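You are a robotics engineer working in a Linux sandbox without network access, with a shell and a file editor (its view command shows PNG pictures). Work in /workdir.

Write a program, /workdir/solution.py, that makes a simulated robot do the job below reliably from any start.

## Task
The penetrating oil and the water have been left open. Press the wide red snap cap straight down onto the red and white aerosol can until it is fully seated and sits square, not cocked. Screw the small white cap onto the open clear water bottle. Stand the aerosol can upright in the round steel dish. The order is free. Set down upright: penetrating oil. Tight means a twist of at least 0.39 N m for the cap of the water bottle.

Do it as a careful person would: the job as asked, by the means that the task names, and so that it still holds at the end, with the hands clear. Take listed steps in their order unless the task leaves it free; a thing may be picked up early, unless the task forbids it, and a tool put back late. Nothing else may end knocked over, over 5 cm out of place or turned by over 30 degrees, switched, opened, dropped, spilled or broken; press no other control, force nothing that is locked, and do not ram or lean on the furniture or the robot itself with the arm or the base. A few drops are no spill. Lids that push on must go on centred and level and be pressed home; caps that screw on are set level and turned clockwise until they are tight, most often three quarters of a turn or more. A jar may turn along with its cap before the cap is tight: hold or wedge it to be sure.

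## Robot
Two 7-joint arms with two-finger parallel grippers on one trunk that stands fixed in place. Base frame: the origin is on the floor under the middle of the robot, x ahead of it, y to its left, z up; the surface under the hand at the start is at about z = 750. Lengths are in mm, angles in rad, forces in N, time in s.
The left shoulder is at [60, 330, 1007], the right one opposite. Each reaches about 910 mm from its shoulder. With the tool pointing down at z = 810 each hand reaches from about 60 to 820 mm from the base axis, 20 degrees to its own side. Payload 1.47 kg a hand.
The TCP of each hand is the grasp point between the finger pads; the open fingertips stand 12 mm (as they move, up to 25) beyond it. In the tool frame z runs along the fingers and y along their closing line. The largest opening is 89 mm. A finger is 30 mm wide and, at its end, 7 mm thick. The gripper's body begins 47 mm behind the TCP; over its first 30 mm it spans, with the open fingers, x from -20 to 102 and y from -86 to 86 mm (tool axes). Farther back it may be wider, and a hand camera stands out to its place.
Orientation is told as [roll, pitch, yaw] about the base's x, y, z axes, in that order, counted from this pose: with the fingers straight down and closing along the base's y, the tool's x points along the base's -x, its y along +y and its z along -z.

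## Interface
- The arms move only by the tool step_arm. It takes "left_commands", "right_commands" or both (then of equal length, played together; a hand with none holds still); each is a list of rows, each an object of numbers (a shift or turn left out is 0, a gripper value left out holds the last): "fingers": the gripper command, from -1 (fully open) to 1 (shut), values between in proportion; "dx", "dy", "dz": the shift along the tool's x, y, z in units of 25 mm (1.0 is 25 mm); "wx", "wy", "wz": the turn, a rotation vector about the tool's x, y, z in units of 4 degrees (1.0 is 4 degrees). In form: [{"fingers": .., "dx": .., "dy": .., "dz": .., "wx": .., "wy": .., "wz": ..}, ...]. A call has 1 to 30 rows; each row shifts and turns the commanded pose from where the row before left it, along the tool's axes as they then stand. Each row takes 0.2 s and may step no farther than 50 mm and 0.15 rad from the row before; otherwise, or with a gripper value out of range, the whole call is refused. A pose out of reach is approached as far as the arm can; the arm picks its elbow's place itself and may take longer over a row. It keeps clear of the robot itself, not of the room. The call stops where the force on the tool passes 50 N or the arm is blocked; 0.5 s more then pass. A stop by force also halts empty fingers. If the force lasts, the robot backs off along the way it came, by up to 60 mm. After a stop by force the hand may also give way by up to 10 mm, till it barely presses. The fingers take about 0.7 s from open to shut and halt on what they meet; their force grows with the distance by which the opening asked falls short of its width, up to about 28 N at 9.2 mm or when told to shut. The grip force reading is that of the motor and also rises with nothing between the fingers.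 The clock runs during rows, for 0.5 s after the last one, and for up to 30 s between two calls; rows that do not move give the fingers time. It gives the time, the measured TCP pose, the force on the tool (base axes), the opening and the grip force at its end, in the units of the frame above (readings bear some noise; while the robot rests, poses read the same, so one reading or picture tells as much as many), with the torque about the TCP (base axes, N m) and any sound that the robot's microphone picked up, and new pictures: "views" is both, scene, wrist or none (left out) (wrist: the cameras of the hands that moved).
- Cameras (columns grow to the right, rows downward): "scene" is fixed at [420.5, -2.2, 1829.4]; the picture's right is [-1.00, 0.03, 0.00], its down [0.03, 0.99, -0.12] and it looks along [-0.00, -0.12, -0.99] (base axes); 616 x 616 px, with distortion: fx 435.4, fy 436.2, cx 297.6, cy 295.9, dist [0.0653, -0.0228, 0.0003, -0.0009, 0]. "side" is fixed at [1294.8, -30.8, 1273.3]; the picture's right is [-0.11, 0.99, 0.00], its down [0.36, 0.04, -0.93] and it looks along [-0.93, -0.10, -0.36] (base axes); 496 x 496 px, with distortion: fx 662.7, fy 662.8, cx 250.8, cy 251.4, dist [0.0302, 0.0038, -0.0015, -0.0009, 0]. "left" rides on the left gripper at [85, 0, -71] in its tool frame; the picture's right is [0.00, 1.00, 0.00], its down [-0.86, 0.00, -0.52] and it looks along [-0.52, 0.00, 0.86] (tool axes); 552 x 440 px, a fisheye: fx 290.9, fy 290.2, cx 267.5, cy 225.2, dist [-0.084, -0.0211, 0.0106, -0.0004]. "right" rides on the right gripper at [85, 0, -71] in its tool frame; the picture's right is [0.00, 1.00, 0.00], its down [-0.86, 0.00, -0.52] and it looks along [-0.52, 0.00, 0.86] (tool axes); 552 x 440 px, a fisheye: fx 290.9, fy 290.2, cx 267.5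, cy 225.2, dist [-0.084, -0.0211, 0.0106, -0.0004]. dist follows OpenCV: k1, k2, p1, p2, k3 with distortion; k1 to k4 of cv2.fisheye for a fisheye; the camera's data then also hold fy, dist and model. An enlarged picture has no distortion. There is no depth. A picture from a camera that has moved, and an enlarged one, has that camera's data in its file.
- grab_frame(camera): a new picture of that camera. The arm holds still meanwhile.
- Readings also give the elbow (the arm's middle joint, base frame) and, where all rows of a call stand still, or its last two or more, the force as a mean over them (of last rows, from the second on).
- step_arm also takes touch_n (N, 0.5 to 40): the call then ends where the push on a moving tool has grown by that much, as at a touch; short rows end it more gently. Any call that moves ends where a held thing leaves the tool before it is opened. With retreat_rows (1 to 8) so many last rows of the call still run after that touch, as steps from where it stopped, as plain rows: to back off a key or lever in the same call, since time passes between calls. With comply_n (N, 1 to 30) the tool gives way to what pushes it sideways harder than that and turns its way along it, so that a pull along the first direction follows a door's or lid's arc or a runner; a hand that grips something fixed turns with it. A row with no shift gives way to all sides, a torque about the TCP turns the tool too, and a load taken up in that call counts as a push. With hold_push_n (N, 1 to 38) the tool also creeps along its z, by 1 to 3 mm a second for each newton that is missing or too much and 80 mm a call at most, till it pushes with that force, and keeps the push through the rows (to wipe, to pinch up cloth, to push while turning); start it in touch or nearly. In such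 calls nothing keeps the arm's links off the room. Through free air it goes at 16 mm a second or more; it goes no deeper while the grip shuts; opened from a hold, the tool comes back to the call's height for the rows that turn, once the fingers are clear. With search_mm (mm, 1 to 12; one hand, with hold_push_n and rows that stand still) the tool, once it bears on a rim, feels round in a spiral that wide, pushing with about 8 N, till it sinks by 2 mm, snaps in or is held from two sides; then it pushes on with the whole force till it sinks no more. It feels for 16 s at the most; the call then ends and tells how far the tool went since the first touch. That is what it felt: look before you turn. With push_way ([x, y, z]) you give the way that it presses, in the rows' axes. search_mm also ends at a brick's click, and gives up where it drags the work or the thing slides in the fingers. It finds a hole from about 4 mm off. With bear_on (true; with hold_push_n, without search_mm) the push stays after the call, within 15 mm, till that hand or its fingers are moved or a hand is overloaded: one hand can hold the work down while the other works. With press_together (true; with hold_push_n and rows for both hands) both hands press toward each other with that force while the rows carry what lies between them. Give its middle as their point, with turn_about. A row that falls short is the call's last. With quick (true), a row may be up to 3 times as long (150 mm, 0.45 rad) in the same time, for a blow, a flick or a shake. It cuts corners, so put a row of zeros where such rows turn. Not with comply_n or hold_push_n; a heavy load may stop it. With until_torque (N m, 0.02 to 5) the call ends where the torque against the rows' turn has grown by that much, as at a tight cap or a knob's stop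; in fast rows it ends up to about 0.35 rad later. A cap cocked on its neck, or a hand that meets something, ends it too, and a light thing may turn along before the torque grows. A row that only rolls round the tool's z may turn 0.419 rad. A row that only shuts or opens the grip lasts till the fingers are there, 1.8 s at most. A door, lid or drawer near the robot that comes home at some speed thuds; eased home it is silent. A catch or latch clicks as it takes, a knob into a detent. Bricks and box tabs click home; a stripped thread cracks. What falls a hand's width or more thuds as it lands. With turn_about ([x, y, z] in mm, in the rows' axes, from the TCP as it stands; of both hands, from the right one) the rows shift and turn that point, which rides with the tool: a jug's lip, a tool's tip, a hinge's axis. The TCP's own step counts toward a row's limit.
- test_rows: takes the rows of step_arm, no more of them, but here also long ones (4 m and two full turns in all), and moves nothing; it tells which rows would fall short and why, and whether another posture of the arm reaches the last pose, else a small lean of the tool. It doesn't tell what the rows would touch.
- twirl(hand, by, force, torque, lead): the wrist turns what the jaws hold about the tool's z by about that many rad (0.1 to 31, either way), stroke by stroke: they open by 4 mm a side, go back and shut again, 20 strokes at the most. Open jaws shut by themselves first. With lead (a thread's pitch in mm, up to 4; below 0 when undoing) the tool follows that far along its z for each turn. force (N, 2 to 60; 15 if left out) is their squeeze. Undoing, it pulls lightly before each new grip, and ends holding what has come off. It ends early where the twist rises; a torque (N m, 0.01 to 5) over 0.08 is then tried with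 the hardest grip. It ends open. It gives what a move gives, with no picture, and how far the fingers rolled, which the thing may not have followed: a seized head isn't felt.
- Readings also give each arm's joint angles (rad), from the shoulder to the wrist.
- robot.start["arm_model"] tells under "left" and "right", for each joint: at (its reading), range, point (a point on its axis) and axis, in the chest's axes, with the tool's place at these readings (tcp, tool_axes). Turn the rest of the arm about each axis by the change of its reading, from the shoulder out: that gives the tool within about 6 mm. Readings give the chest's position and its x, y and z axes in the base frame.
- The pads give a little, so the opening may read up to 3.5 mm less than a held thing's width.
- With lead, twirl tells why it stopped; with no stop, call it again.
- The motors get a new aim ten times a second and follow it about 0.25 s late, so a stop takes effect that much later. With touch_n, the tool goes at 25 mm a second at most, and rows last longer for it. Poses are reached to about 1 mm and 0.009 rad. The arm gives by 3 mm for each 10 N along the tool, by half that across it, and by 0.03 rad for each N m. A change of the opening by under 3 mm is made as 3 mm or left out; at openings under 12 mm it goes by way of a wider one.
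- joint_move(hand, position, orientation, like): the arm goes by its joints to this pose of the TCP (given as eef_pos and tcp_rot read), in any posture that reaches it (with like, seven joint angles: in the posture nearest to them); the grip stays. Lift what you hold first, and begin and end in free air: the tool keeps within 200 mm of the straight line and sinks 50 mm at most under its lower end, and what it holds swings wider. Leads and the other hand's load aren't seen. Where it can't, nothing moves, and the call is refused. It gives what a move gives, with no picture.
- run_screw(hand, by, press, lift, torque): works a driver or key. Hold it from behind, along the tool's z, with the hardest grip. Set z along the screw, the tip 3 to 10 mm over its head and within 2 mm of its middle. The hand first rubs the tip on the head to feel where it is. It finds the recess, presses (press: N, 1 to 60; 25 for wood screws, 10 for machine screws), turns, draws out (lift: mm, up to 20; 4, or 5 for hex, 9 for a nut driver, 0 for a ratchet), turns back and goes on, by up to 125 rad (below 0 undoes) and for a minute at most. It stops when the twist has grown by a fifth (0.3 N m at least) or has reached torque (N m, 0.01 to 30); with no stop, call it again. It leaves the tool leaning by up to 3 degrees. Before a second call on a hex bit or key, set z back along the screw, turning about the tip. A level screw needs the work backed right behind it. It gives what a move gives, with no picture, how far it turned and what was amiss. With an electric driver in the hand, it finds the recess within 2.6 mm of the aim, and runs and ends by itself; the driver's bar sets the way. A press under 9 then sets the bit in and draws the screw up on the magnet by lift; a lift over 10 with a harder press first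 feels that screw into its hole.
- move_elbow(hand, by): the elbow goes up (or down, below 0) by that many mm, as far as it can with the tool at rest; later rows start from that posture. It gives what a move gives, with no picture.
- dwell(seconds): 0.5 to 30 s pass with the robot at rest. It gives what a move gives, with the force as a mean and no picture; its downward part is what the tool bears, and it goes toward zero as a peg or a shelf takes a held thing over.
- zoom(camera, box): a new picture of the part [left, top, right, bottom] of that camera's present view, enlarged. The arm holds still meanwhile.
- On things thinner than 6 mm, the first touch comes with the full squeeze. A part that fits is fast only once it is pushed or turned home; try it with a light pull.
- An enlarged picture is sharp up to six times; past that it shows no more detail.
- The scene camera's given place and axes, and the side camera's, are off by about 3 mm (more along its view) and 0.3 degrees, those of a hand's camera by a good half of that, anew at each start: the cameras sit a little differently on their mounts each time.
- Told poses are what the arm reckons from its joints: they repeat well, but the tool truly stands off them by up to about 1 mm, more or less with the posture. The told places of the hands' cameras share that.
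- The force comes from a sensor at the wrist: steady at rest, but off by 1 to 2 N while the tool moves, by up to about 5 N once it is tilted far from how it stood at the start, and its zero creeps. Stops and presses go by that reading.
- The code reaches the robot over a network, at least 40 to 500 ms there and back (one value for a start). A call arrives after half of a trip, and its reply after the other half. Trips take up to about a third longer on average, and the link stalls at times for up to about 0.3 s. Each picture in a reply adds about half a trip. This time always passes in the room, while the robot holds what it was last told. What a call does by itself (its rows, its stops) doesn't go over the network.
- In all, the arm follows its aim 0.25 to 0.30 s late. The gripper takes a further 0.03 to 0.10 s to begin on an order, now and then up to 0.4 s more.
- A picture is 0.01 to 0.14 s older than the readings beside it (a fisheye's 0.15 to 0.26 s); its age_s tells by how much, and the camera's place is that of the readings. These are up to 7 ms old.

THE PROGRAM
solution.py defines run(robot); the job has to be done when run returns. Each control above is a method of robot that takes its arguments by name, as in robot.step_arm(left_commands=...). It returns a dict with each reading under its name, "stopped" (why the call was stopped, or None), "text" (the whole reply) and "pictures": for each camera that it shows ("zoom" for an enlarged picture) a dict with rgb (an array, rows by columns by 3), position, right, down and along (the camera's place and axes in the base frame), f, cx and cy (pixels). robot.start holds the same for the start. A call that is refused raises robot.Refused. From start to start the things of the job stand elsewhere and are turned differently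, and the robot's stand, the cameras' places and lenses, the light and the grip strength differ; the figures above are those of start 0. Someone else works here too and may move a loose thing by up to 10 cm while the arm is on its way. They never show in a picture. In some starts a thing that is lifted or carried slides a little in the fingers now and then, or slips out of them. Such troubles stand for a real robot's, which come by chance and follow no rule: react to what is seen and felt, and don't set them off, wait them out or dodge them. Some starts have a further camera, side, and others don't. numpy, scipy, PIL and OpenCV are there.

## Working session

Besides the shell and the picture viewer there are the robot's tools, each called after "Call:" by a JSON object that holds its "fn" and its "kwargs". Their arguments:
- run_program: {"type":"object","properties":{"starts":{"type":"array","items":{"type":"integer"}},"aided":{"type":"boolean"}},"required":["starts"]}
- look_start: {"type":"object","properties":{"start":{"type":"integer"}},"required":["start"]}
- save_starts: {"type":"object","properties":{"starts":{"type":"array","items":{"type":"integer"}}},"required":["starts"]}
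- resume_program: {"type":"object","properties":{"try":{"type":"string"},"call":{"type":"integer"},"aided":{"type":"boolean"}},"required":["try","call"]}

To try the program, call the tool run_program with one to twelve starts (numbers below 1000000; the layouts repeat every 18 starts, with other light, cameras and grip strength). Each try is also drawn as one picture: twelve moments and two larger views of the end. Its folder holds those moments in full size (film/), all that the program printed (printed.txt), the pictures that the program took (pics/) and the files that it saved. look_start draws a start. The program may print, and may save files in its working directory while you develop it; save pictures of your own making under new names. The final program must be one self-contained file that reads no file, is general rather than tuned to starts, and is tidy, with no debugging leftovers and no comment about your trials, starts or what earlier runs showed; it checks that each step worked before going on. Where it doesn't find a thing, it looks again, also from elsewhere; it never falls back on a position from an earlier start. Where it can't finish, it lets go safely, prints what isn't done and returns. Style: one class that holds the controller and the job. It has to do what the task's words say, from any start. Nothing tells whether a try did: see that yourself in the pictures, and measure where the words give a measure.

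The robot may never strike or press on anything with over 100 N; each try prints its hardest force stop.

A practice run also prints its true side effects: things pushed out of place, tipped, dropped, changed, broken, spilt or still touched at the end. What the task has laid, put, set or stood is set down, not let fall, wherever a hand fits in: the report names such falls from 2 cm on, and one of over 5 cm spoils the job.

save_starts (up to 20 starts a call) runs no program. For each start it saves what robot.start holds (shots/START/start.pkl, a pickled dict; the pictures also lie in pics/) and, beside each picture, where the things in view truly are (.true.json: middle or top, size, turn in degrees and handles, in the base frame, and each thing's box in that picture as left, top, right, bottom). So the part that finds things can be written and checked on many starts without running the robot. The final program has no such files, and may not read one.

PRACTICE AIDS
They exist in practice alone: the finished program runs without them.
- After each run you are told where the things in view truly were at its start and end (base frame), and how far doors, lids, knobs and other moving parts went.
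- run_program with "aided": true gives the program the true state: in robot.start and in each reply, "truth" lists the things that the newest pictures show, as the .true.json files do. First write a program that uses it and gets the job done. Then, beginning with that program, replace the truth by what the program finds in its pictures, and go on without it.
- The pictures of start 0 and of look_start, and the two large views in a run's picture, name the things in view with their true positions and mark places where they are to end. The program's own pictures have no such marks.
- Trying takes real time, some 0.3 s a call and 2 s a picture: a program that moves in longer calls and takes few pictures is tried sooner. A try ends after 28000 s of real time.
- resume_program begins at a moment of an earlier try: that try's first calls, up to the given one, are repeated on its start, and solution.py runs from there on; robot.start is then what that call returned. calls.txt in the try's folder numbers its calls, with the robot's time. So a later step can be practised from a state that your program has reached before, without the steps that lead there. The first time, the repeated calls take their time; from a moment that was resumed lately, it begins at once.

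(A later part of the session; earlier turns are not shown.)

```bash
cd /workdir; ls runs/002_start5 runs/002_start5/pics; cut -c1-1200 runs/002_start5/printed.txt | grep -v "^\[{'name" | head -30; cat runs/002_start5/calls.txt | cut -c1-200
```

```text
runs/002_start5:
calls.txt
film
film.png
pics
printed.txt
solution.py
zooms.pkl

runs/002_start5/pics:
000_left.json
000_left.png
000_right.json
000_right.png
000_scene.json
000_scene.png
000_side.json
000_side.png
001_zoom.json
001_zoom.png
002_zoom.json
002_zoom.png
003_zoom.json
003_zoom.png
004_zoom.json
004_zoom.png
005_zoom.json
005_zoom.png
006_zoom.json
006_zoom.png
007_zoom.json
007_zoom.png
008_zoom.json
008_zoom.png
009_zoom.json
009_zoom.png
010_zoom.json
010_zoom.png
014_zoom.json
014_zoom.png
015_right.json
015_right.png
/workdir/runs/002_start5 ['.link', 'solution.py', 'printed.txt', 'pics'] True 3.13.15 (main, Aug  5 2026, 12:25:43) [GCC 15.3.0]
['Refused', 'start']
side penetrating oil can [25.860765787324482, 304.5409075217659, 171.7726590521327, 450.45280078657413] {'position': array([ 919.3,  627.7, 1121.2]), 'right': array([-0.8397,  0.543 ,  0.    ]), 'down': array([ 0.084 ,  0.1299, -0.988 ]), 'along': array([-0.5365, -0.8296, -0.1547]), 'f': 1700.1, 'cx': 762.7, 'cy': -180.6, 'age_s': 0.028, 'rgb': (496, 496, 3)}
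side bottle of water [236.8183655499896, 279.4023066698733, 400.0773190790975, 442.6612601989812] {'position': array([ 919.3,  627.7, 1121.2]), 'right': array([-0.8397,  0.543 ,  0.    ]), 'down': array([ 0.084 ,  0.1299, -0.988 ]), 'along': array([-0.5365, -0.8296, -0.1547]), 'f': 1516.4, 'cx': 42.5, 'cy': -84.9, 'age_s': 0.042, 'rgb': (496, 496, 3)}
side steel parts dish [186.2363888855499, 305.97768866080895, 286.7470066354942, 406.4883064107533] {'position': array([ 919.3,  627.7, 1121.2]), 'right': array([-0.8397,  0.543 ,  0.    ]), 'down': array([ 0.084 ,  0.1299, -0.988 ]), 'along': array([-0.5365, -0.8296, -0.1547]), 'f': 2459.0, 'cx': 318.6, 'cy': -268.9, 'age_s': 0.033, 'rgb': (496, 496, 3)}
side lid [138.97396718842293, 364.3013479413367, 191.7669643068465, 417.0943450597603] {'position': array([ 919.3,  627.7, 1121.2]), 'right': array([-0.8397,  0.543 ,  0.    ]), 'down': array([ 0.084 ,  0.1299, -0.988 ]), 'along': array([-0.5365, -0.8296, -0.1547]), 'f': 4692.8, 'cx': 1049.4, 'cy': -1061.0, 'age_s': 0.037, 'rgb': (496, 496, 3)}
side cap of the water bottle [215.4609867931772, 399.92999965403123, 255.4609867931772, 439.92999965403123] {'position': array([ 919.3,  627.7, 1121.2]), 'right': array([-0.8397,  0.543 ,  0.    ]), 'down': array([ 0.084 ,  0.1299, -0.988 ]), 'along': array([-0.5365, -0.8296, -0.1547]), 'f': 6184.6, 'cx': 437.0, 'cy': -1838.9, 'age_s': 0.031, 'rgb': (496, 496, 3)}
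scene penetrating oil can [59.269473617181916, 179.2868942838603, 194.94557027356956, 314.96299094024795] {'position': array([ 445. ,   81.6, 2123.5]), 'right': array([-0.9902, -0.1394,  0.    ]), 'down': array([-0.1389,  0.9868, -0.0837]), 'along': array([ 0.0117, -0.0829, -0.9965]), 'f': 3826.7, 'cx': 1081.2, 'cy': 529.1, 'age_s': 0.029, 'rgb': (616, 616, 3)}
scene bottle of water [214.8362630732141, 288.04999926423136, 375.8236385785964, 449.0373747696136] {'position': array([ 445. ,   81.6, 2123.5]), 'right': array([-0.9902, -0.1394,  0.    ]), 'down': array([-0.1389,  0.9868, -0.0837]), 'along': array([ 0.0117, -0.0829, -0.9965]), 'f': 3216.2, 'cx': 316.6, 'cy': 30.9, 'age_s': 0.033, 'rgb': (616, 616, 3)}
scene steel parts dish [261.12790778461004, 157.53440645022613, 380.8222675937438, 277.2287662593599] {'position': array([ 445. ,   81.6, 2123.5]), 'right': array([-0.9902, -0.1394,  0.    ]), 'down': array([-0.1389,  0.9868, -0.0837]), 'along': array([ 0.0117, -0.0829, -0.9965]), 'f': 4321.6, 'cx': 187.7, 'cy': 710.7, 'age_s': 0.05, 'rgb': (616, 616, 3)}
scene lid [178.97663155806148, 219.62001243820023, 231.87223080413415, 272.5156116842729] {'position': array([ 445. ,   81.6, 2123.5]), 'right': array([-0.9902, -0.1394,  0.    ]), 'down': array([-0.1389,  0.9868, -0.0837]), 'along': array([ 0.0117, -0.0829, -0.9965]), 'f': 9810.1, 'cx': 1382.8, 'cy': 888.6, 'age_s': 0.044, 'rgb': (616, 616, 3)}
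scene cap of the water bottle [212.0076167760481, 305.09602616827897, 252.0076167760481, 345.09602616827897] {'position': array([ 445. ,   81.6, 2123.5]), 'right': array([-0.9902, -0.1394,  0.    ]), 'down': array([-0.1389,  0.9868, -0.0837]), 'along': array([ 0.0117, -0.0829, -0.9965]), 'f': 12964.8, 'cx': 1320.1, 'cy': -142.0, 'age_s': 0.048, 'rgb': (616, 616, 3)}
dict_keys(['stopped', 'text', '15.44 times; it has an f, cx and cy of its own', 'truth', 'pictures']) 15.44 times; it has an f, cx and cy of its own
{'stopped': None, 'text': 'right hand would fall short: row 1, 2 (row 1: the arm is stretched; short by 233.0 mm and 0.0 rad; no clear posture reaches the last pose from here; it does with the tool turned by [0.367, -0.367, 0.0] rad about the base axes)', 'right hand would fall short': 'row 1, 2 (row 1: the arm is stretched; short by 233.0 mm and 0.0 rad; no clear posture reaches the last pose from here; it does with the tool turned by [0.367, -0.367, 0.0] rad about the base axes)', 'truth': [{'name': 'penetrating oil can', 'centre': [732.0, -64.0, 831.0], 'size': [66.0, 66.0, 162.0], 'yaw': 156.0, 'tilt': 0, 'foot_top_z': [750.0, 911.0]}, {'name': 'bottle of water', 'centre': [448.0, 85.0, 844.0], 'size': [62.0, 62.0, 188.0], 'yaw': -24.0, 'tilt': 0, 'foot_top_z': [750.0, 938.0]}, {'name': 'nipple dish', 'top': [441.0, -163.0, 764.0], 'size': [94.0, 94.0], 'yaw': 27.0}, {'name': 'steel parts dish', 'centre': [441.0, -163.0, 771.0], 'size': [150.0, 146.0, 42.0], 'yaw': 27.0, 'tilt': 0, 'foot_top_z': [750.0, 792.0]}, {'name': 'lid', 'centre': [620.0, -90.0, 773.0], 'size': [66.0, 66.0, 46.0], 'yaw': -90.0, 'tilt': 0, 'foot_top_z': [750.0, 795.0]}, {'name': 'spanner', 'centre': [635.
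{'stopped': None, 'text': "clock: 5.3\nleft_eef_pos: [355.6, 164.1, 1159.7]\nleft_tcp_rot: [0.002, 0.002, 0.002]\nleft_ft_force: [-0.1, -0.1, 0.2]\nleft_moment: [0.0, -0.02, 0.0]\nleft_width: 88.7\nleft_finger_force: 0.0\nleft_joint angles: [1.084, -0.463, -0.398, 1.883, -0.176, 1.691, -2.436]\nleft_elbow: [37.2, 416.9, 1291.0]\nright_eef_pos: [494.4, -197.8, 1082.1]\nright_tcp_rot: [0.0, 0.0, -0.002]\nright_ft_force: [-0.4, -0.2, -0.4]\nright_moment: [0.03, -0.05, -0.01]\nright_width: 88.7\nright_finger_force: 0.1\nright_joint angles: [1.6, -0.244, -1.159, 1.798, -0.225, 1.447, -2.658]\nright_elbow: [110.0, -379.1, 1296.1]\nright joints allow a turn about the tool's z of: [5.76, -1.047]\nchest position: [-0.1, 0.0, 1007.0]\nchest axes: [[1.0, 0.0, 0.0001], [0.0, 1.0, 0.0], [-0.0001, 0.0, 1.0]]", 'clock': 5.3, 'left_eef_pos': [355.6, 164.1, 1159.7], 'left_tcp_rot': [0.002, 0.002, 0.002], 'left_ft_force': [-0.1, -0.1, 0.2], 'left_moment': [0.0, -0.02, 0.0], 'left_width': 88.7, 'left_finger_force': 0.0, 'left_joint angles': [1.084, -0.463, -0.398, 1.883, -0.176, 1.691, -2.436], 'left_elbow': [37.2, 416.9, 1291.0], 'right_eef_pos': [494.4, -197.8, 1082.1], 'right_tcp_rot': [0.0, 0.0, 
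{'position': array([ 409.5, -197.3, 1152.5]), 'right': array([3.5e-03, 1.0e+00, 4.0e-04]), 'down': array([ 0.8559, -0.0032,  0.5173]), 'along': array([ 0.5173, -0.0015, -0.8559]), 'f': 673.8, 'cx': 176.3, 'cy': 354.0, 'age_s': 0.175, 'rgb': (552, 552, 3)}
dict_keys(['stopped', 'text', 'taken', 'truth', 'pictures'])
1 0.2 s zoom
2 0.5 s zoom
3 0.9 s zoom
4 1.3 s zoom
5 1.7 s zoom
6 2.0 s zoom
7 2.4 s zoom
8 2.7 s zoom
9 3.1 s zoom
10 3.5 s zoom
11 3.8 s test_rows
12 5.3 s step_arm
13 5.6 s zoom
14 6.0 s grab_frame
```

```bash
cd /workdir; cat > /workdir/mont.py <<'EOF'
#!/usr/bin/env python3
"""mont.py out cols size files... : montage"""
import sys
from PIL import Image, ImageDraw
import os
out,cols,size=sys.argv[1],int(sys.argv[2]),int(sys.argv[3]); fs=sys.argv[4:]
rows=(len(fs)+cols-1)//cols
W=Image.new('RGB',(cols*size,rows*size))
for j,f in enumerate(fs):
    im=Image.open(f).convert('RGB'); s=size/max(im.size); im=im.resize((int(im.size[0]*s),int(im.size[1]*s)),Image.LANCZOS)
    ImageDraw.Draw(im).text((3,3),os.path.basename(f)[:-4],fill=(0,255,0))
    W.paste(im,((j%cols)*size,(j//cols)*size))
W.save(out)
EOF
chmod +x mont.py; ./mont.py /tmp/m.png 4 420 runs/002_start5/pics/0*zoom.png
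```

```text
(no output)
```

View /tmp/m.png

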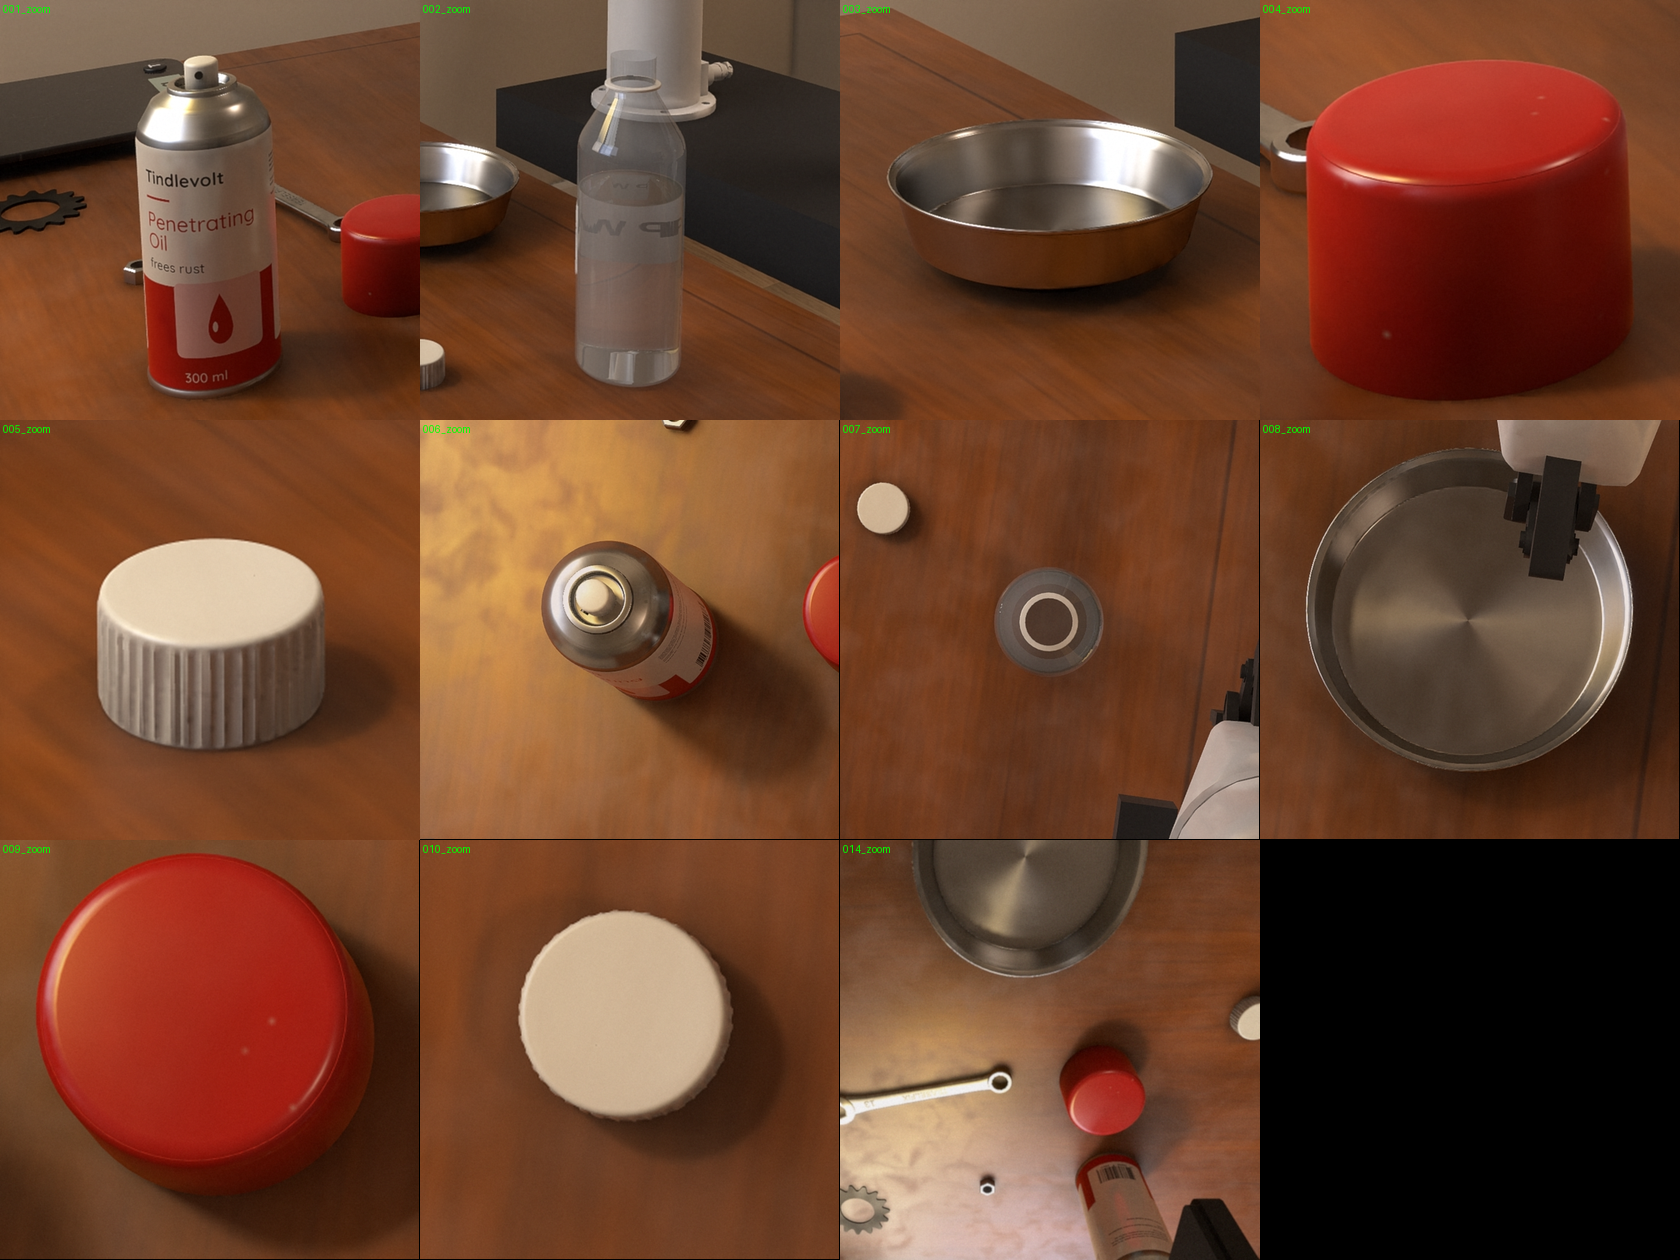

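```bash
cd /workdir; mkdir -p dev; cat > dev/prof.py <<'EOF'
import pickle,numpy as np,cv2
Z=pickle.load(open('/workdir/runs/002_start5/zooms.pkl','rb'))
def proj(p,X):
    d=X-p['position']; z=d@p['along']
    return np.stack([p['f']*(d@p['right'])/z+p['cx'],p['f']*(d@p['down'])/z+p['cy']],-1)
ims=[]
for n,c,H,W in (('penetrating oil can',(732,-64),175,45),('bottle of water',(448,85),200,45),('steel parts dish',(441,-163),70,85),('lid',(620,-90),60,40)):
    p=Z['side',n]['pictures']['zoom']
    v=np.array([*c,0.])-p['position']; v[2]=0; v/=np.linalg.norm(v); u=np.array([v[1],-v[0],0])
    S=5
    a=np.arange(-W,W,1/S); h=np.arange(H,-15,-1/S)
    X=np.array([*c,750.])+a[None,:,None]*u+h[:,None,None]*np.array([0,0,1.])
    uv=proj(p,X).astype(np.float32)
    im=cv2.remap(p['rgb'],uv[...,0],uv[...,1],cv2.INTER_CUBIC)
    im=np.ascontiguousarray(((im/255.)**0.7*255).astype(np.uint8))
    for z in range(-10,H,10):
        y=int((H-z)*S); cv2.line(im,(0,y),(25,y),(0,255,0),1); cv2.putText(im,str(z),(27,y+4),0,0.4,(0,255,0))
        for x in range(-80,81,10):
            if abs(x)<W: cv2.circle(im,(int((x+W)*S),y),1,(0,255,255),-1)
    ims.append(im)
Hm=max(i.shape[0] for i in ims)
col=np.zeros((Hm,ims[2].shape[1],3),np.uint8); col[:ims[2].shape[0]]=ims[2]; col[ims[2].shape[0]:ims[2].shape[0]+ims[3].shape[0],:ims[3].shape[1]]=ims[3]
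out=np.hstack([np.pad(i,((Hm-i.shape[0],0),(0,0),(0,0))) for i in ims[:2]]+[col])
cv2.imwrite('/tmp/m.png',out[...,::-1])
EOF
python3 dev/prof.py
```

```text
(no output)
```

View /tmp/m.png

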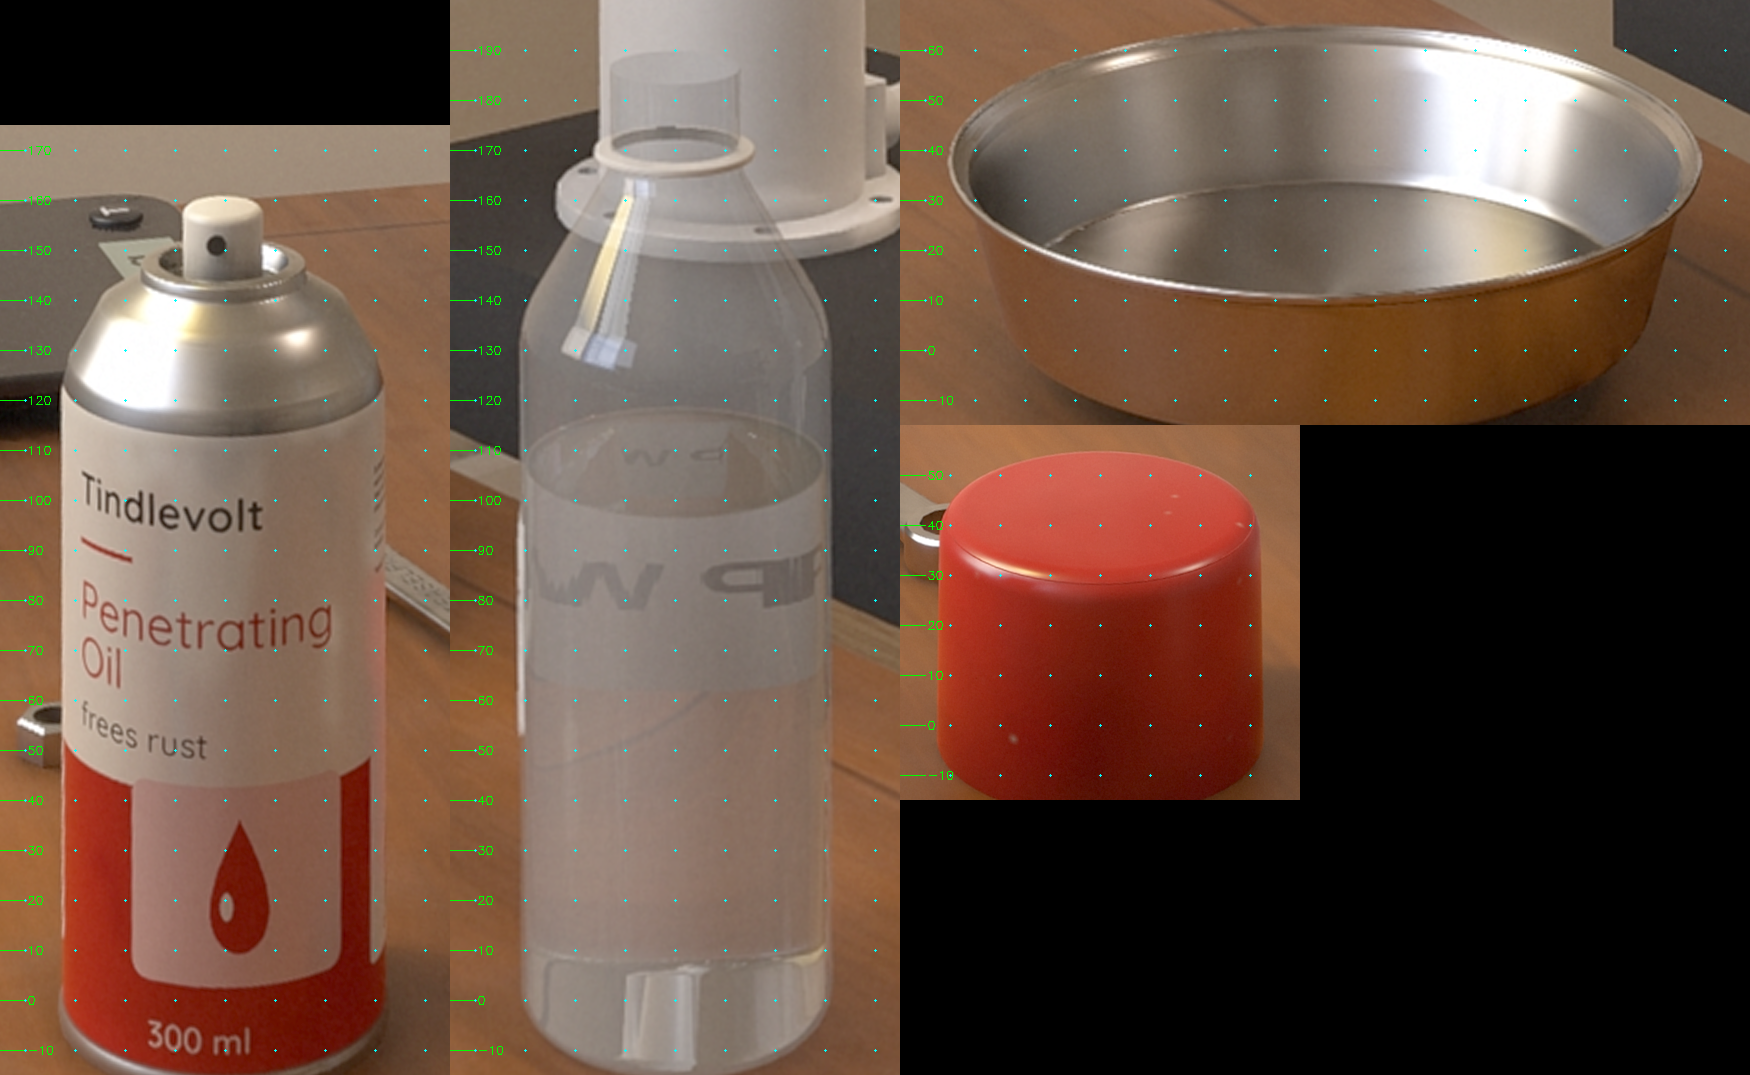

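```bash
cd /workdir; cat > dev/kin.py <<'EOF'
import numpy as np, pickle
from scipy.spatial.transform import Rotation as Rot
DOWN=np.diag([-1.,1,-1])
class Arm:
    def __init__(s,m,chest,axes):
        A=np.array(axes).T
        s.at=np.array(m['at']); s.rng=np.array(m['range'])
        s.pt=np.array(m['point'])@A.T+chest; s.ax=np.array(m['axis'])@A.T
        s.ax/=np.linalg.norm(s.ax,axis=1)[:,None]
        s.tcp=A@m['tcp']+chest; s.R=A@np.array(m['tool_axes']).T
        s.K=np.array([np.cross(np.eye(3),a) for a in s.ax]); s.K2=s.K@s.K
    def fk(s,q):
        d=q-s.at
        Rs=np.eye(3)+np.sin(d)[:,None,None]*s.K+(1-np.cos(d))[:,None,None]*s.K2
        R=np.eye(3); t=np.zeros(3); P=np.empty((7,3)); W=np.empty((7,3))
        for i in range(7):
            P[i]=R@s.pt[i]+t; W[i]=R@s.ax[i]
            R=R@Rs[i]; t=P[i]-R@s.pt[i]
        return R@s.tcp+t,R@s.R,P,W
    def ik(s,p,R,q0,it=60,margin=0.08):
        q=np.array(q0,float)
        for _ in range(it):
            x,Rx,P,W=s.fk(q)
            E=R@Rx.T
            e=np.r_[(p-x)/300,Rot.from_matrix(E).as_rotvec()]
            n=np.linalg.norm(e)
            if n<1e-3: return q
            J=np.vstack([np.cross(W,x-P).T/300,W.T])
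            if n>0.4: e*=0.4/n
            q=np.clip(q+J.T@np.linalg.solve(J@J.T+1e-3*np.eye(6),e),s.rng[:,0]+margin,s.rng[:,1]-margin)
        return None
def frame(az,tilt,roll=0):
    # az: heading of the fingers when tilted; camera on the +az side when tilt=0 (on top when tilted)
    h=np.array([np.cos(az),np.sin(az),0]); up=np.array([0,0,1.])
    z=np.sin(tilt)*h-np.cos(tilt)*up; x=np.cos(tilt)*h+np.sin(tilt)*up
    return np.column_stack([x,np.cross(z,x),z])@Rot.from_rotvec([0,0,roll]).as_matrix()
if __name__=='__main__':
    np.set_printoptions(precision=2,suppress=True,linewidth=150)
    s=pickle.load(open('/workdir/shots/0/start.pkl','rb'))
    for h in ('left','right'):
        a=Arm(s['arm_model'][h],np.array(s['chest position']),s['chest axes'])
        x,R,P,W=a.fk(np.zeros(7)); print(h,x,R,P,W,sep='\n')
        s2=pickle.load(open('/workdir/shots/7/start.pkl','rb'))
        print(a.fk(np.array(s2[h+'_joint angles']))[0],s2[h+'_eef_pos'])
        for i in range(0,18,3): print(pickle.load(open(f'/workdir/shots/{i}/start.pkl','rb'))[h+'_joint angles'])
    a=Arm(s['arm_model']['right'],np.array(s['chest position']),s['chest axes'])
    for z in (760,800,870,940,1000,1100):
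        out=[]
        for tilt in (0,0.3,0.6,0.9,1.2,1.57):
            q=np.array([0,0.2,0,1.2,0,1.0,0]); ok=[]
            for r in range(500,1000,10):
                q2=a.ik(np.array([60+r,-330,z]),frame(0,tilt),q,100)
                if q2 is not None: q=q2; ok.append(r)
            out.append((min(ok),max(ok)) if ok else None)
        print(z,out)
EOF
python3 dev/kin.py
```

```text
left
[ -40.89  330.16 1889.32]
[[-1. -0.  0.]
 [ 0. -1.  0.]
 [ 0.  0.  1.]]
[[  60.07  330.09 1007.1 ]
 [  60.07  330.09 1007.1 ]
 [  60.09  330.12 1300.07]
 [ 112.58  330.06 1300.1 ]
 [  35.1   330.04 1642.57]
 [  35.1   330.04 1642.57]
 [ -40.89  330.11 1739.52]]
[[ 0.  0. -1.]
 [ 0.  1.  0.]
 [-0. -0. -1.]
 [ 0.  1. -0.]
 [ 0.  0. -1.]
 [ 0.  1.  0.]
 [-0. -0. -1.]]
[ 362.61  148.17 1138.99] [362.5, 148.1, 1139.0]
[0.766, -0.161, -0.084, 1.637, -0.012, 1.663, -2.457]
[0.986, -0.384, -0.328, 2.098, -0.122, 1.41, -2.442]
[1.196, -0.611, -0.482, 2.063, -0.269, 1.63, -2.368]
[0.939, -0.375, -0.283, 1.92, -0.103, 1.583, -2.47]
[0.658, -0.312, -0.239, 2.042, -0.075, 1.401, -2.698]
[0.949, -0.408, -0.305, 2.107, -0.122, 1.428, -2.457]
right
[ -41.13 -329.88 1889.34]
[[-1. -0. -0.]
 [ 0. -1.  0.]
 [-0.  0.  1.]]
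[[  59.93 -329.91 1007.1 ]
 [  59.93 -329.91 1007.1 ]
 [  59.98 -329.91 1300.1 ]
 [ 112.44 -329.96 1300.08]
 [  34.9  -329.95 1642.59]
 [  34.9  -329.95 1642.59]
 [ -41.09 -329.93 1739.54]]
[[ 0.  0.  1.]
 [ 0.  1.  0.]
 [-0.  0.  1.]
 [ 0.  1. -0.]
 [-0.  0.  1.]
 [ 0.  1. -0.]
 [-0.  0.  1.]]
[ 365.21 -141.97 1177.21] [365.2, -141.2, 1176.8]
[1.606, -0.644, -0.922, 1.857, -0.503, 1.695, -2.416]
[1.342, -0.681, -0.716, 2.018, -0.428, 1.663, -2.435]
[0.995, -0.433, -0.344, 2.094, -0.143, 1.459, -2.445]
[1.136, -0.597, -0.44, 2.021, -0.243, 1.667, -2.4]
[0.988, -0.496, -0.347, 2.07, -0.162, 1.543, -2.456]
[1.642, -0.735, -0.962, 1.995, -0.585, 1.614, -2.346]
760 [(500, 720), (500, 790), (500, 840), (500, 870), (500, 860), (620, 800)]
800 [(500, 720), (500, 790), (500, 840), (500, 870), (500, 870), (620, 830)]
870 [(500, 710), (500, 790), (500, 850), (500, 880), (500, 890), (590, 880)]
940 [(500, 690), (500, 770), (500, 840), (500, 880), (500, 900), (550, 890)]
1000 [(500, 670), (500, 760), (500, 830), (500, 880), (500, 900), (500, 890)]
1100 [(500, 620), (500, 710), (500, 790), (500, 860), (500, 890), (500, 890)]
```

```bash
cd /workdir; cat > dev/base.py <<'EOF'
import numpy as np, pickle
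from scipy.spatial.transform import Rotation as Rot
from kin import Arm, frame, DOWN
np.set_printoptions(precision=2,suppress=True,linewidth=170)
def proj(p, X):
    d=np.asarray(X,float)-p['position']
    x,y,z=d@p['right'],d@p['down'],d@p['along']
    if p.get('model')=='fisheye':
        r=np.hypot(x,y); t=np.arctan2(r,z); k=p['dist']
        s=t*(1+k[0]*t**2+k[1]*t**4+k[2]*t**6+k[3]*t**8)/np.maximum(r,1e-9)
        a,b=x*s,y*s
    else:
        a,b=x/z,y/z
        if 'dist' in p:
            r2=a*a+b*b; k=p['dist']; s=1+k[0]*r2+k[1]*r2*r2; a,b=a*s,b*s
    return np.stack([p['f']*a+p['cx'],p.get('fy',p['f'])*b+p['cy']],-1)
class Bot:
    def __init__(s,robot):
        s.robot=robot; s.r=robot.start; s.T={}; s.pics=dict(robot.start.get('pictures',{}))
        st=robot.start
        if 'arm_model' not in st: st=pickle.load(open('/workdir/shots/0/start.pkl','rb'))
        s.arm={h:Arm(st['arm_model'][h],np.array(st['chest position']),st['chest axes']) for h in('left','right')}
        s.take(s.r)
    def take(s,r):
        if 'clock' in r: s.r=r
        for t in r.get('truth',[]): s.T[t['name']]=t
        return r
    def pose(s,h):
        return np.array(s.r[h+'_eef_pos']),Rot.from_euler('xyz',s.r[h+'_tcp_rot']).as_matrix()@DOWN
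    def q(s,h): return np.array(s.r[h+'_joint angles'])
    def show(s,tag,h):
        r=s.r
        print(f"[{r['clock']:.1f}] {tag}: p",r[h+'_eef_pos'],'r',r[h+'_tcp_rot'],'F',r[h+'_ft_force'],'M',r[h+'_moment'],'w',r[h+'_width'],r[h+'_finger_force'],'q',s.q(h),'stop',r['stopped'],{k:v for k,v in r.items() if k not in('text','truth','pictures','stopped','clock','arm_model') and not k.startswith(('left_','right_','chest')) and 'joints allow' not in k})
    def rows(s,h,p,R,step=30,turn=0.12):
        p0,R0=s.pose(h); w=Rot.from_matrix(R0.T@R).as_rotvec(); d=np.asarray(p)-p0
        n=int(max(1,np.ceil(np.linalg.norm(d)/step),np.ceil(np.linalg.norm(w)/turn)))
        out=[]
        for i in range(n):
            t=(R0@Rot.from_rotvec(w*i/n).as_matrix()).T@d/n/25; a=np.degrees(w/n)/4
            out.append(dict(zip(('dx','dy','dz','wx','wy','wz'),map(float,[*t,*a]))))
        return out
    def step(s,h,rows,**k):
        return s.take(s.robot.step_arm(**{h+'_commands':rows},**k))
    def go(s,h,p,R=None,step=30,**k):
        if R is None: R=s.pose(h)[1]
        rows=s.rows(h,p,R,step)
        for i in range(0,len(rows),30):
            r=s.step(h,rows[i:i+30],**k)
            if r['stopped']: break
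        return r
    def grip(s,h,w):
        return s.step(h,[{'fingers':float(np.clip(1-2*w/89,-1,1))}])
    def jump(s,h,p,R,like=None):
        k={} if like is None else {'like':[float(x) for x in like]}
        return s.take(s.robot.joint_move(hand=h,position=[float(x) for x in p],orientation=[float(x) for x in Rot.from_matrix(R@DOWN).as_euler('xyz')],**k))
    def cam(s,c):
        p=dict(s.pics[c])
        if c in('left','right'):
            x,R=s.pose(c); p['position']=x+R@[85,0,-71]; p['right']=R[:,1]; p['down']=R@[-.8557,0,-.5175]; p['along']=R@[-.5175,0,.8557]
        return p
    def zoom(s,c,X,rad):
        p=s.cam(c); uv=proj(p,X); h=rad*p['f']/np.linalg.norm(np.asarray(X)-p['position'])
        return s.take(s.robot.zoom(camera=c,box=[float(uv[0]-h),float(uv[1]-h),float(uv[0]+h),float(uv[1]+h)]))['pictures']['zoom']
    def tell(s,*names):
        for n in names:
            t=s.T[n]; print('     ',n,t['centre'],'tilt',t['tilt'],'yaw',t['yaw'],t['foot_top_z'])
EOF
cat > solution.py <<'EOF'
import sys; sys.path.insert(0,'/workdir/dev')
from base import *
def run(robot):
    b=Bot(robot); h='right'; out=[]
    b.show('start',h)
    c=b.pics['side']['position']
    P=np.array([330,-120,1000.])
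    az=np.arctan2(*(c-P)[1::-1])
    b.go(h,P,b.pose(h)[1]); b.show('moved',h)
    for i in range(3):
        b.step(h,[{}]); b.show('zero row',h)
    for i in range(3):
        b.go(h,P,DOWN); b.show('again',h)
    for a,ws in ((az+np.pi/2,(89,)),(az+np.pi,(89,66,45,32,0))):
        R=frame(a,0)
        b.jump(h,P,R); b.show('jump',h)
        for w in ws:
            b.grip(h,w); b.show('grip %d'%w,h)
            out.append((b.pose(h),b.r[h+'_width'],b.zoom('side',P+[0,0,110],170 if w==89 else 150)))
            out.append((b.pose(h),b.r[h+'_width'],b.take(robot.grab_frame(camera=h))['pictures'][h]))
    pickle.dump(out,open('g.pkl','wb'))
EOF
```

```text
(no output)
```

Call:
{"fn": "run_program", "kwargs": {"starts": [5], "aided": true}}

```text
start 5: the program ran to its end; ended at 26 s after 27 calls; force stops 0; side effects: none; picture: runs/003_start5/film.png
truly, at the start (base frame, mm): penetrating oil can middle [732.0, -64.0, 831.0], turned 156.0 degrees; bottle of water middle [448.0, 85.0, 844.0], turned -24.0 degrees; nipple dish top [441.0, -163.0, 764.0], turned 27.0 degrees; steel parts dish middle [441.0, -163.0, 771.0], turned 27.0 degrees; lid middle [620.0, -90.0, 773.0], turned -90.0 degrees; spanner middle [635.0, -250.0, 754.0], turned -78.0 degrees; cap of the water bottle middle [560.0, 30.0, 758.0], turned -90.0 degrees
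truly, at the end (base frame, mm): penetrating oil can middle [732.0, -64.0, 831.0], turned 156.0 degrees; bottle of water middle [448.0, 85.0, 844.0], turned -24.0 degrees; nipple dish top [441.0, -163.0, 764.0], turned 27.0 degrees; steel parts dish middle [441.0, -163.0, 771.0], turned 27.0 degrees; cap of the water bottle middle [560.0, 30.0, 758.0], turned -90.0 degrees; lid middle [620.0, -90.0, 773.0], turned -90.0 degrees; spanner middle [635.0, -250.0, 754.0], turned -78.0 degrees
1 q [ 1.44 -0.59 -0.64  2.37 -0.35  1.28 -2.15] stop None {}
[2.7] zero row: p [330.1, -120.4, 1000.2] r [0.0, 0.0, -0.003] F [-0.3, 0.1, -0.2] M [-0.01, -0.05, 0.0] w 88.7 0.0 q [ 1.44 -0.59 -0.64  2.37 -0.35  1.29 -2.15] stop None {}
[3.6] zero row: p [330.0, -120.4, 1000.1] r [0.0, 0.0, -0.003] F [-0.3, -0.1, -0.1] M [0.02, -0.04, 0.0] w 88.7 0.1 q [ 1.44 -0.59 -0.64  2.37 -0.35  1.29 -2.15] stop None {}
[4.6] zero row: p [330.0, -120.4, 1000.1] r [0.0, 0.0, -0.003] F [-0.3, -0.1, -0.2] M [0.01, -0.04, 0.0] w 88.7 0.1 q [ 1.44 -0.59 -0.64  2.37 -0.35  1.29 -2.15] stop None {}
[5.6] again: p [329.9, -119.4, 1000.2] r [0.0, 0.0, -0.003] F [-0.2, -0.3, -0.2] M [0.05, -0.03, 0.0] w 88.7 0.0 q [ 1.44 -0.59 -0.64  2.37 -0.35  1.28 -2.15] stop None {}
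[6.6] again: p [330.0, -120.3, 1000.1] r [0.0, 0.0, 0.005] F [0.1, -0.1, -0.4] M [0.01, 0.01, 0.0] w 88.7 0.0 q [ 1.44 -0.59 -0.64  2.37 -0.35  1.29 -2.15] stop None {}
[7.6] again: p [330.1, -120.3, 999.2] r [0.0, 0.0, -0.004] F [0.1, -0.1, -0.1] M [0.01, 0.01, 0.0] w 88.7 0.0 q [ 1.44 -0.59 -0.64  2.37 -0.35  1.28 -2.15] stop None {}
[9.2] jump: p [330.0, -120.4, 1000.0] r [-0.002, 0.0, -0.672] F [-0.4, -0.4, 0.1] M [0.05, -0.06, 0.0] w 88.7 0.1 q [ 1.28 -0.53 -0.51  2.37 -0.27  1.25 -1.56] stop None {}
[10.2] grip 89: p [330.1, -120.2, 1000.3] r [-0.002, 0.0, -0.668] F [-0.4, -0.3, 0.2] M [0.04, -0.05, 0.0] w 88.7 0.0 q [ 1.28 -0.53 -0.52  2.37 -0.27  1.25 -1.56] stop None {}
[16.2] jump: p [329.8, -120.1, 999.9] r [0.003, 0.0, 0.906] F [-0.2, 0.0, -0.2] M [-0.01, -0.02, 0.0] w 88.7 0.1 q [-0.58 -0.89  0.91  2.33  0.67  1.48  2.27] stop None {}
[17.2] grip 89: p [329.8, -120.0, 1000.0] r [0.004, -0.002, 0.907] F [-0.2, 0.1, -0.1] M [-0.01, -0.03, 0.0] w 88.7 0.0 q [-0.58 -0.89  0.91  2.33  0.67  1.48  2.27] stop None {}
[19.1] grip 66: p [329.8, -120.0, 1000.0] r [0.002, -0.002, 0.899] F [0.2, 0.1, 0.0] M [-0.03, 0.03, 0.0] w 65.9 0.0 q [-0.58 -0.89  0.91  2.33  0.67  1.48  2.27] stop None {}
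[21.1] grip 45: p [329.8, -120.0, 1000.0] r [0.004, -0.002, 0.899] F [0.0, -0.1, 0.0] M [0.01, 0.0, 0.0] w 44.8 0.0 q [-0.58 -0.89  0.91  2.33  0.67  1.48  2.27] stop None {}
[23.0] grip 32: p [329.8, -120.0, 1000.0] r [0.004, -0.002, 0.899] F [-0.1, -0.1, 0.0] M [0.01, -0.02, 0.0] w 31.9 0.1 q [-0.58 -0.89  0.91  2.33  0.67  1.48  2.27] stop None {}
[25.1] grip 0: p [329.8, -120.0, 1000.0] r [0.004, -0.002, 0.899] F [0.1, 0.0, -0.1] M [0.0, 0.01, 0.0] w 0.0 23.1 q [-0.58 -0.89  0.91  2.33  0.67  1.48  2.27] stop None {}
```

```bash
cd /workdir; cat > dev/grip.py <<'EOF'
from base import *
import cv2
G=pickle.load(open('/workdir/runs/003_start5/g.pkl','rb'))
ims=[]
for k,ax in ((0,0),(2,1),(4,1),(8,1),(10,1)):
    (x,R),w,p=G[k]; S=2.4
    W=130 if k==0 else 100 if k<4 else 85
    a=np.arange(-W,W,1/S); h=np.arange(270,-50,-1/S)
    X=x+a[None,:,None]*R[:,ax]-h[:,None,None]*R[:,2]
    uv=proj(p,X).astype(np.float32)
    im=cv2.remap(p['rgb'],uv[...,0],uv[...,1],cv2.INTER_CUBIC)
    im=np.ascontiguousarray(((im/255.)**0.55*255).astype(np.uint8))
    for z in range(-40,270,20):
        y=int((270-z)*S); cv2.putText(im,str(z),(1,y+4),0,0.4,(0,255,0))
        for xx in range(-120,121,20):
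            if abs(xx)<W: cv2.circle(im,(int((xx+W)*S),y),1,(0,255,255) if xx and z else (255,0,0),-1)
    ims.append(im)
cv2.imwrite('/tmp/m.png',np.hstack(ims[:4])[...,::-1])
EOF
cd dev; python3 grip.py
```

```text
(no output)
```

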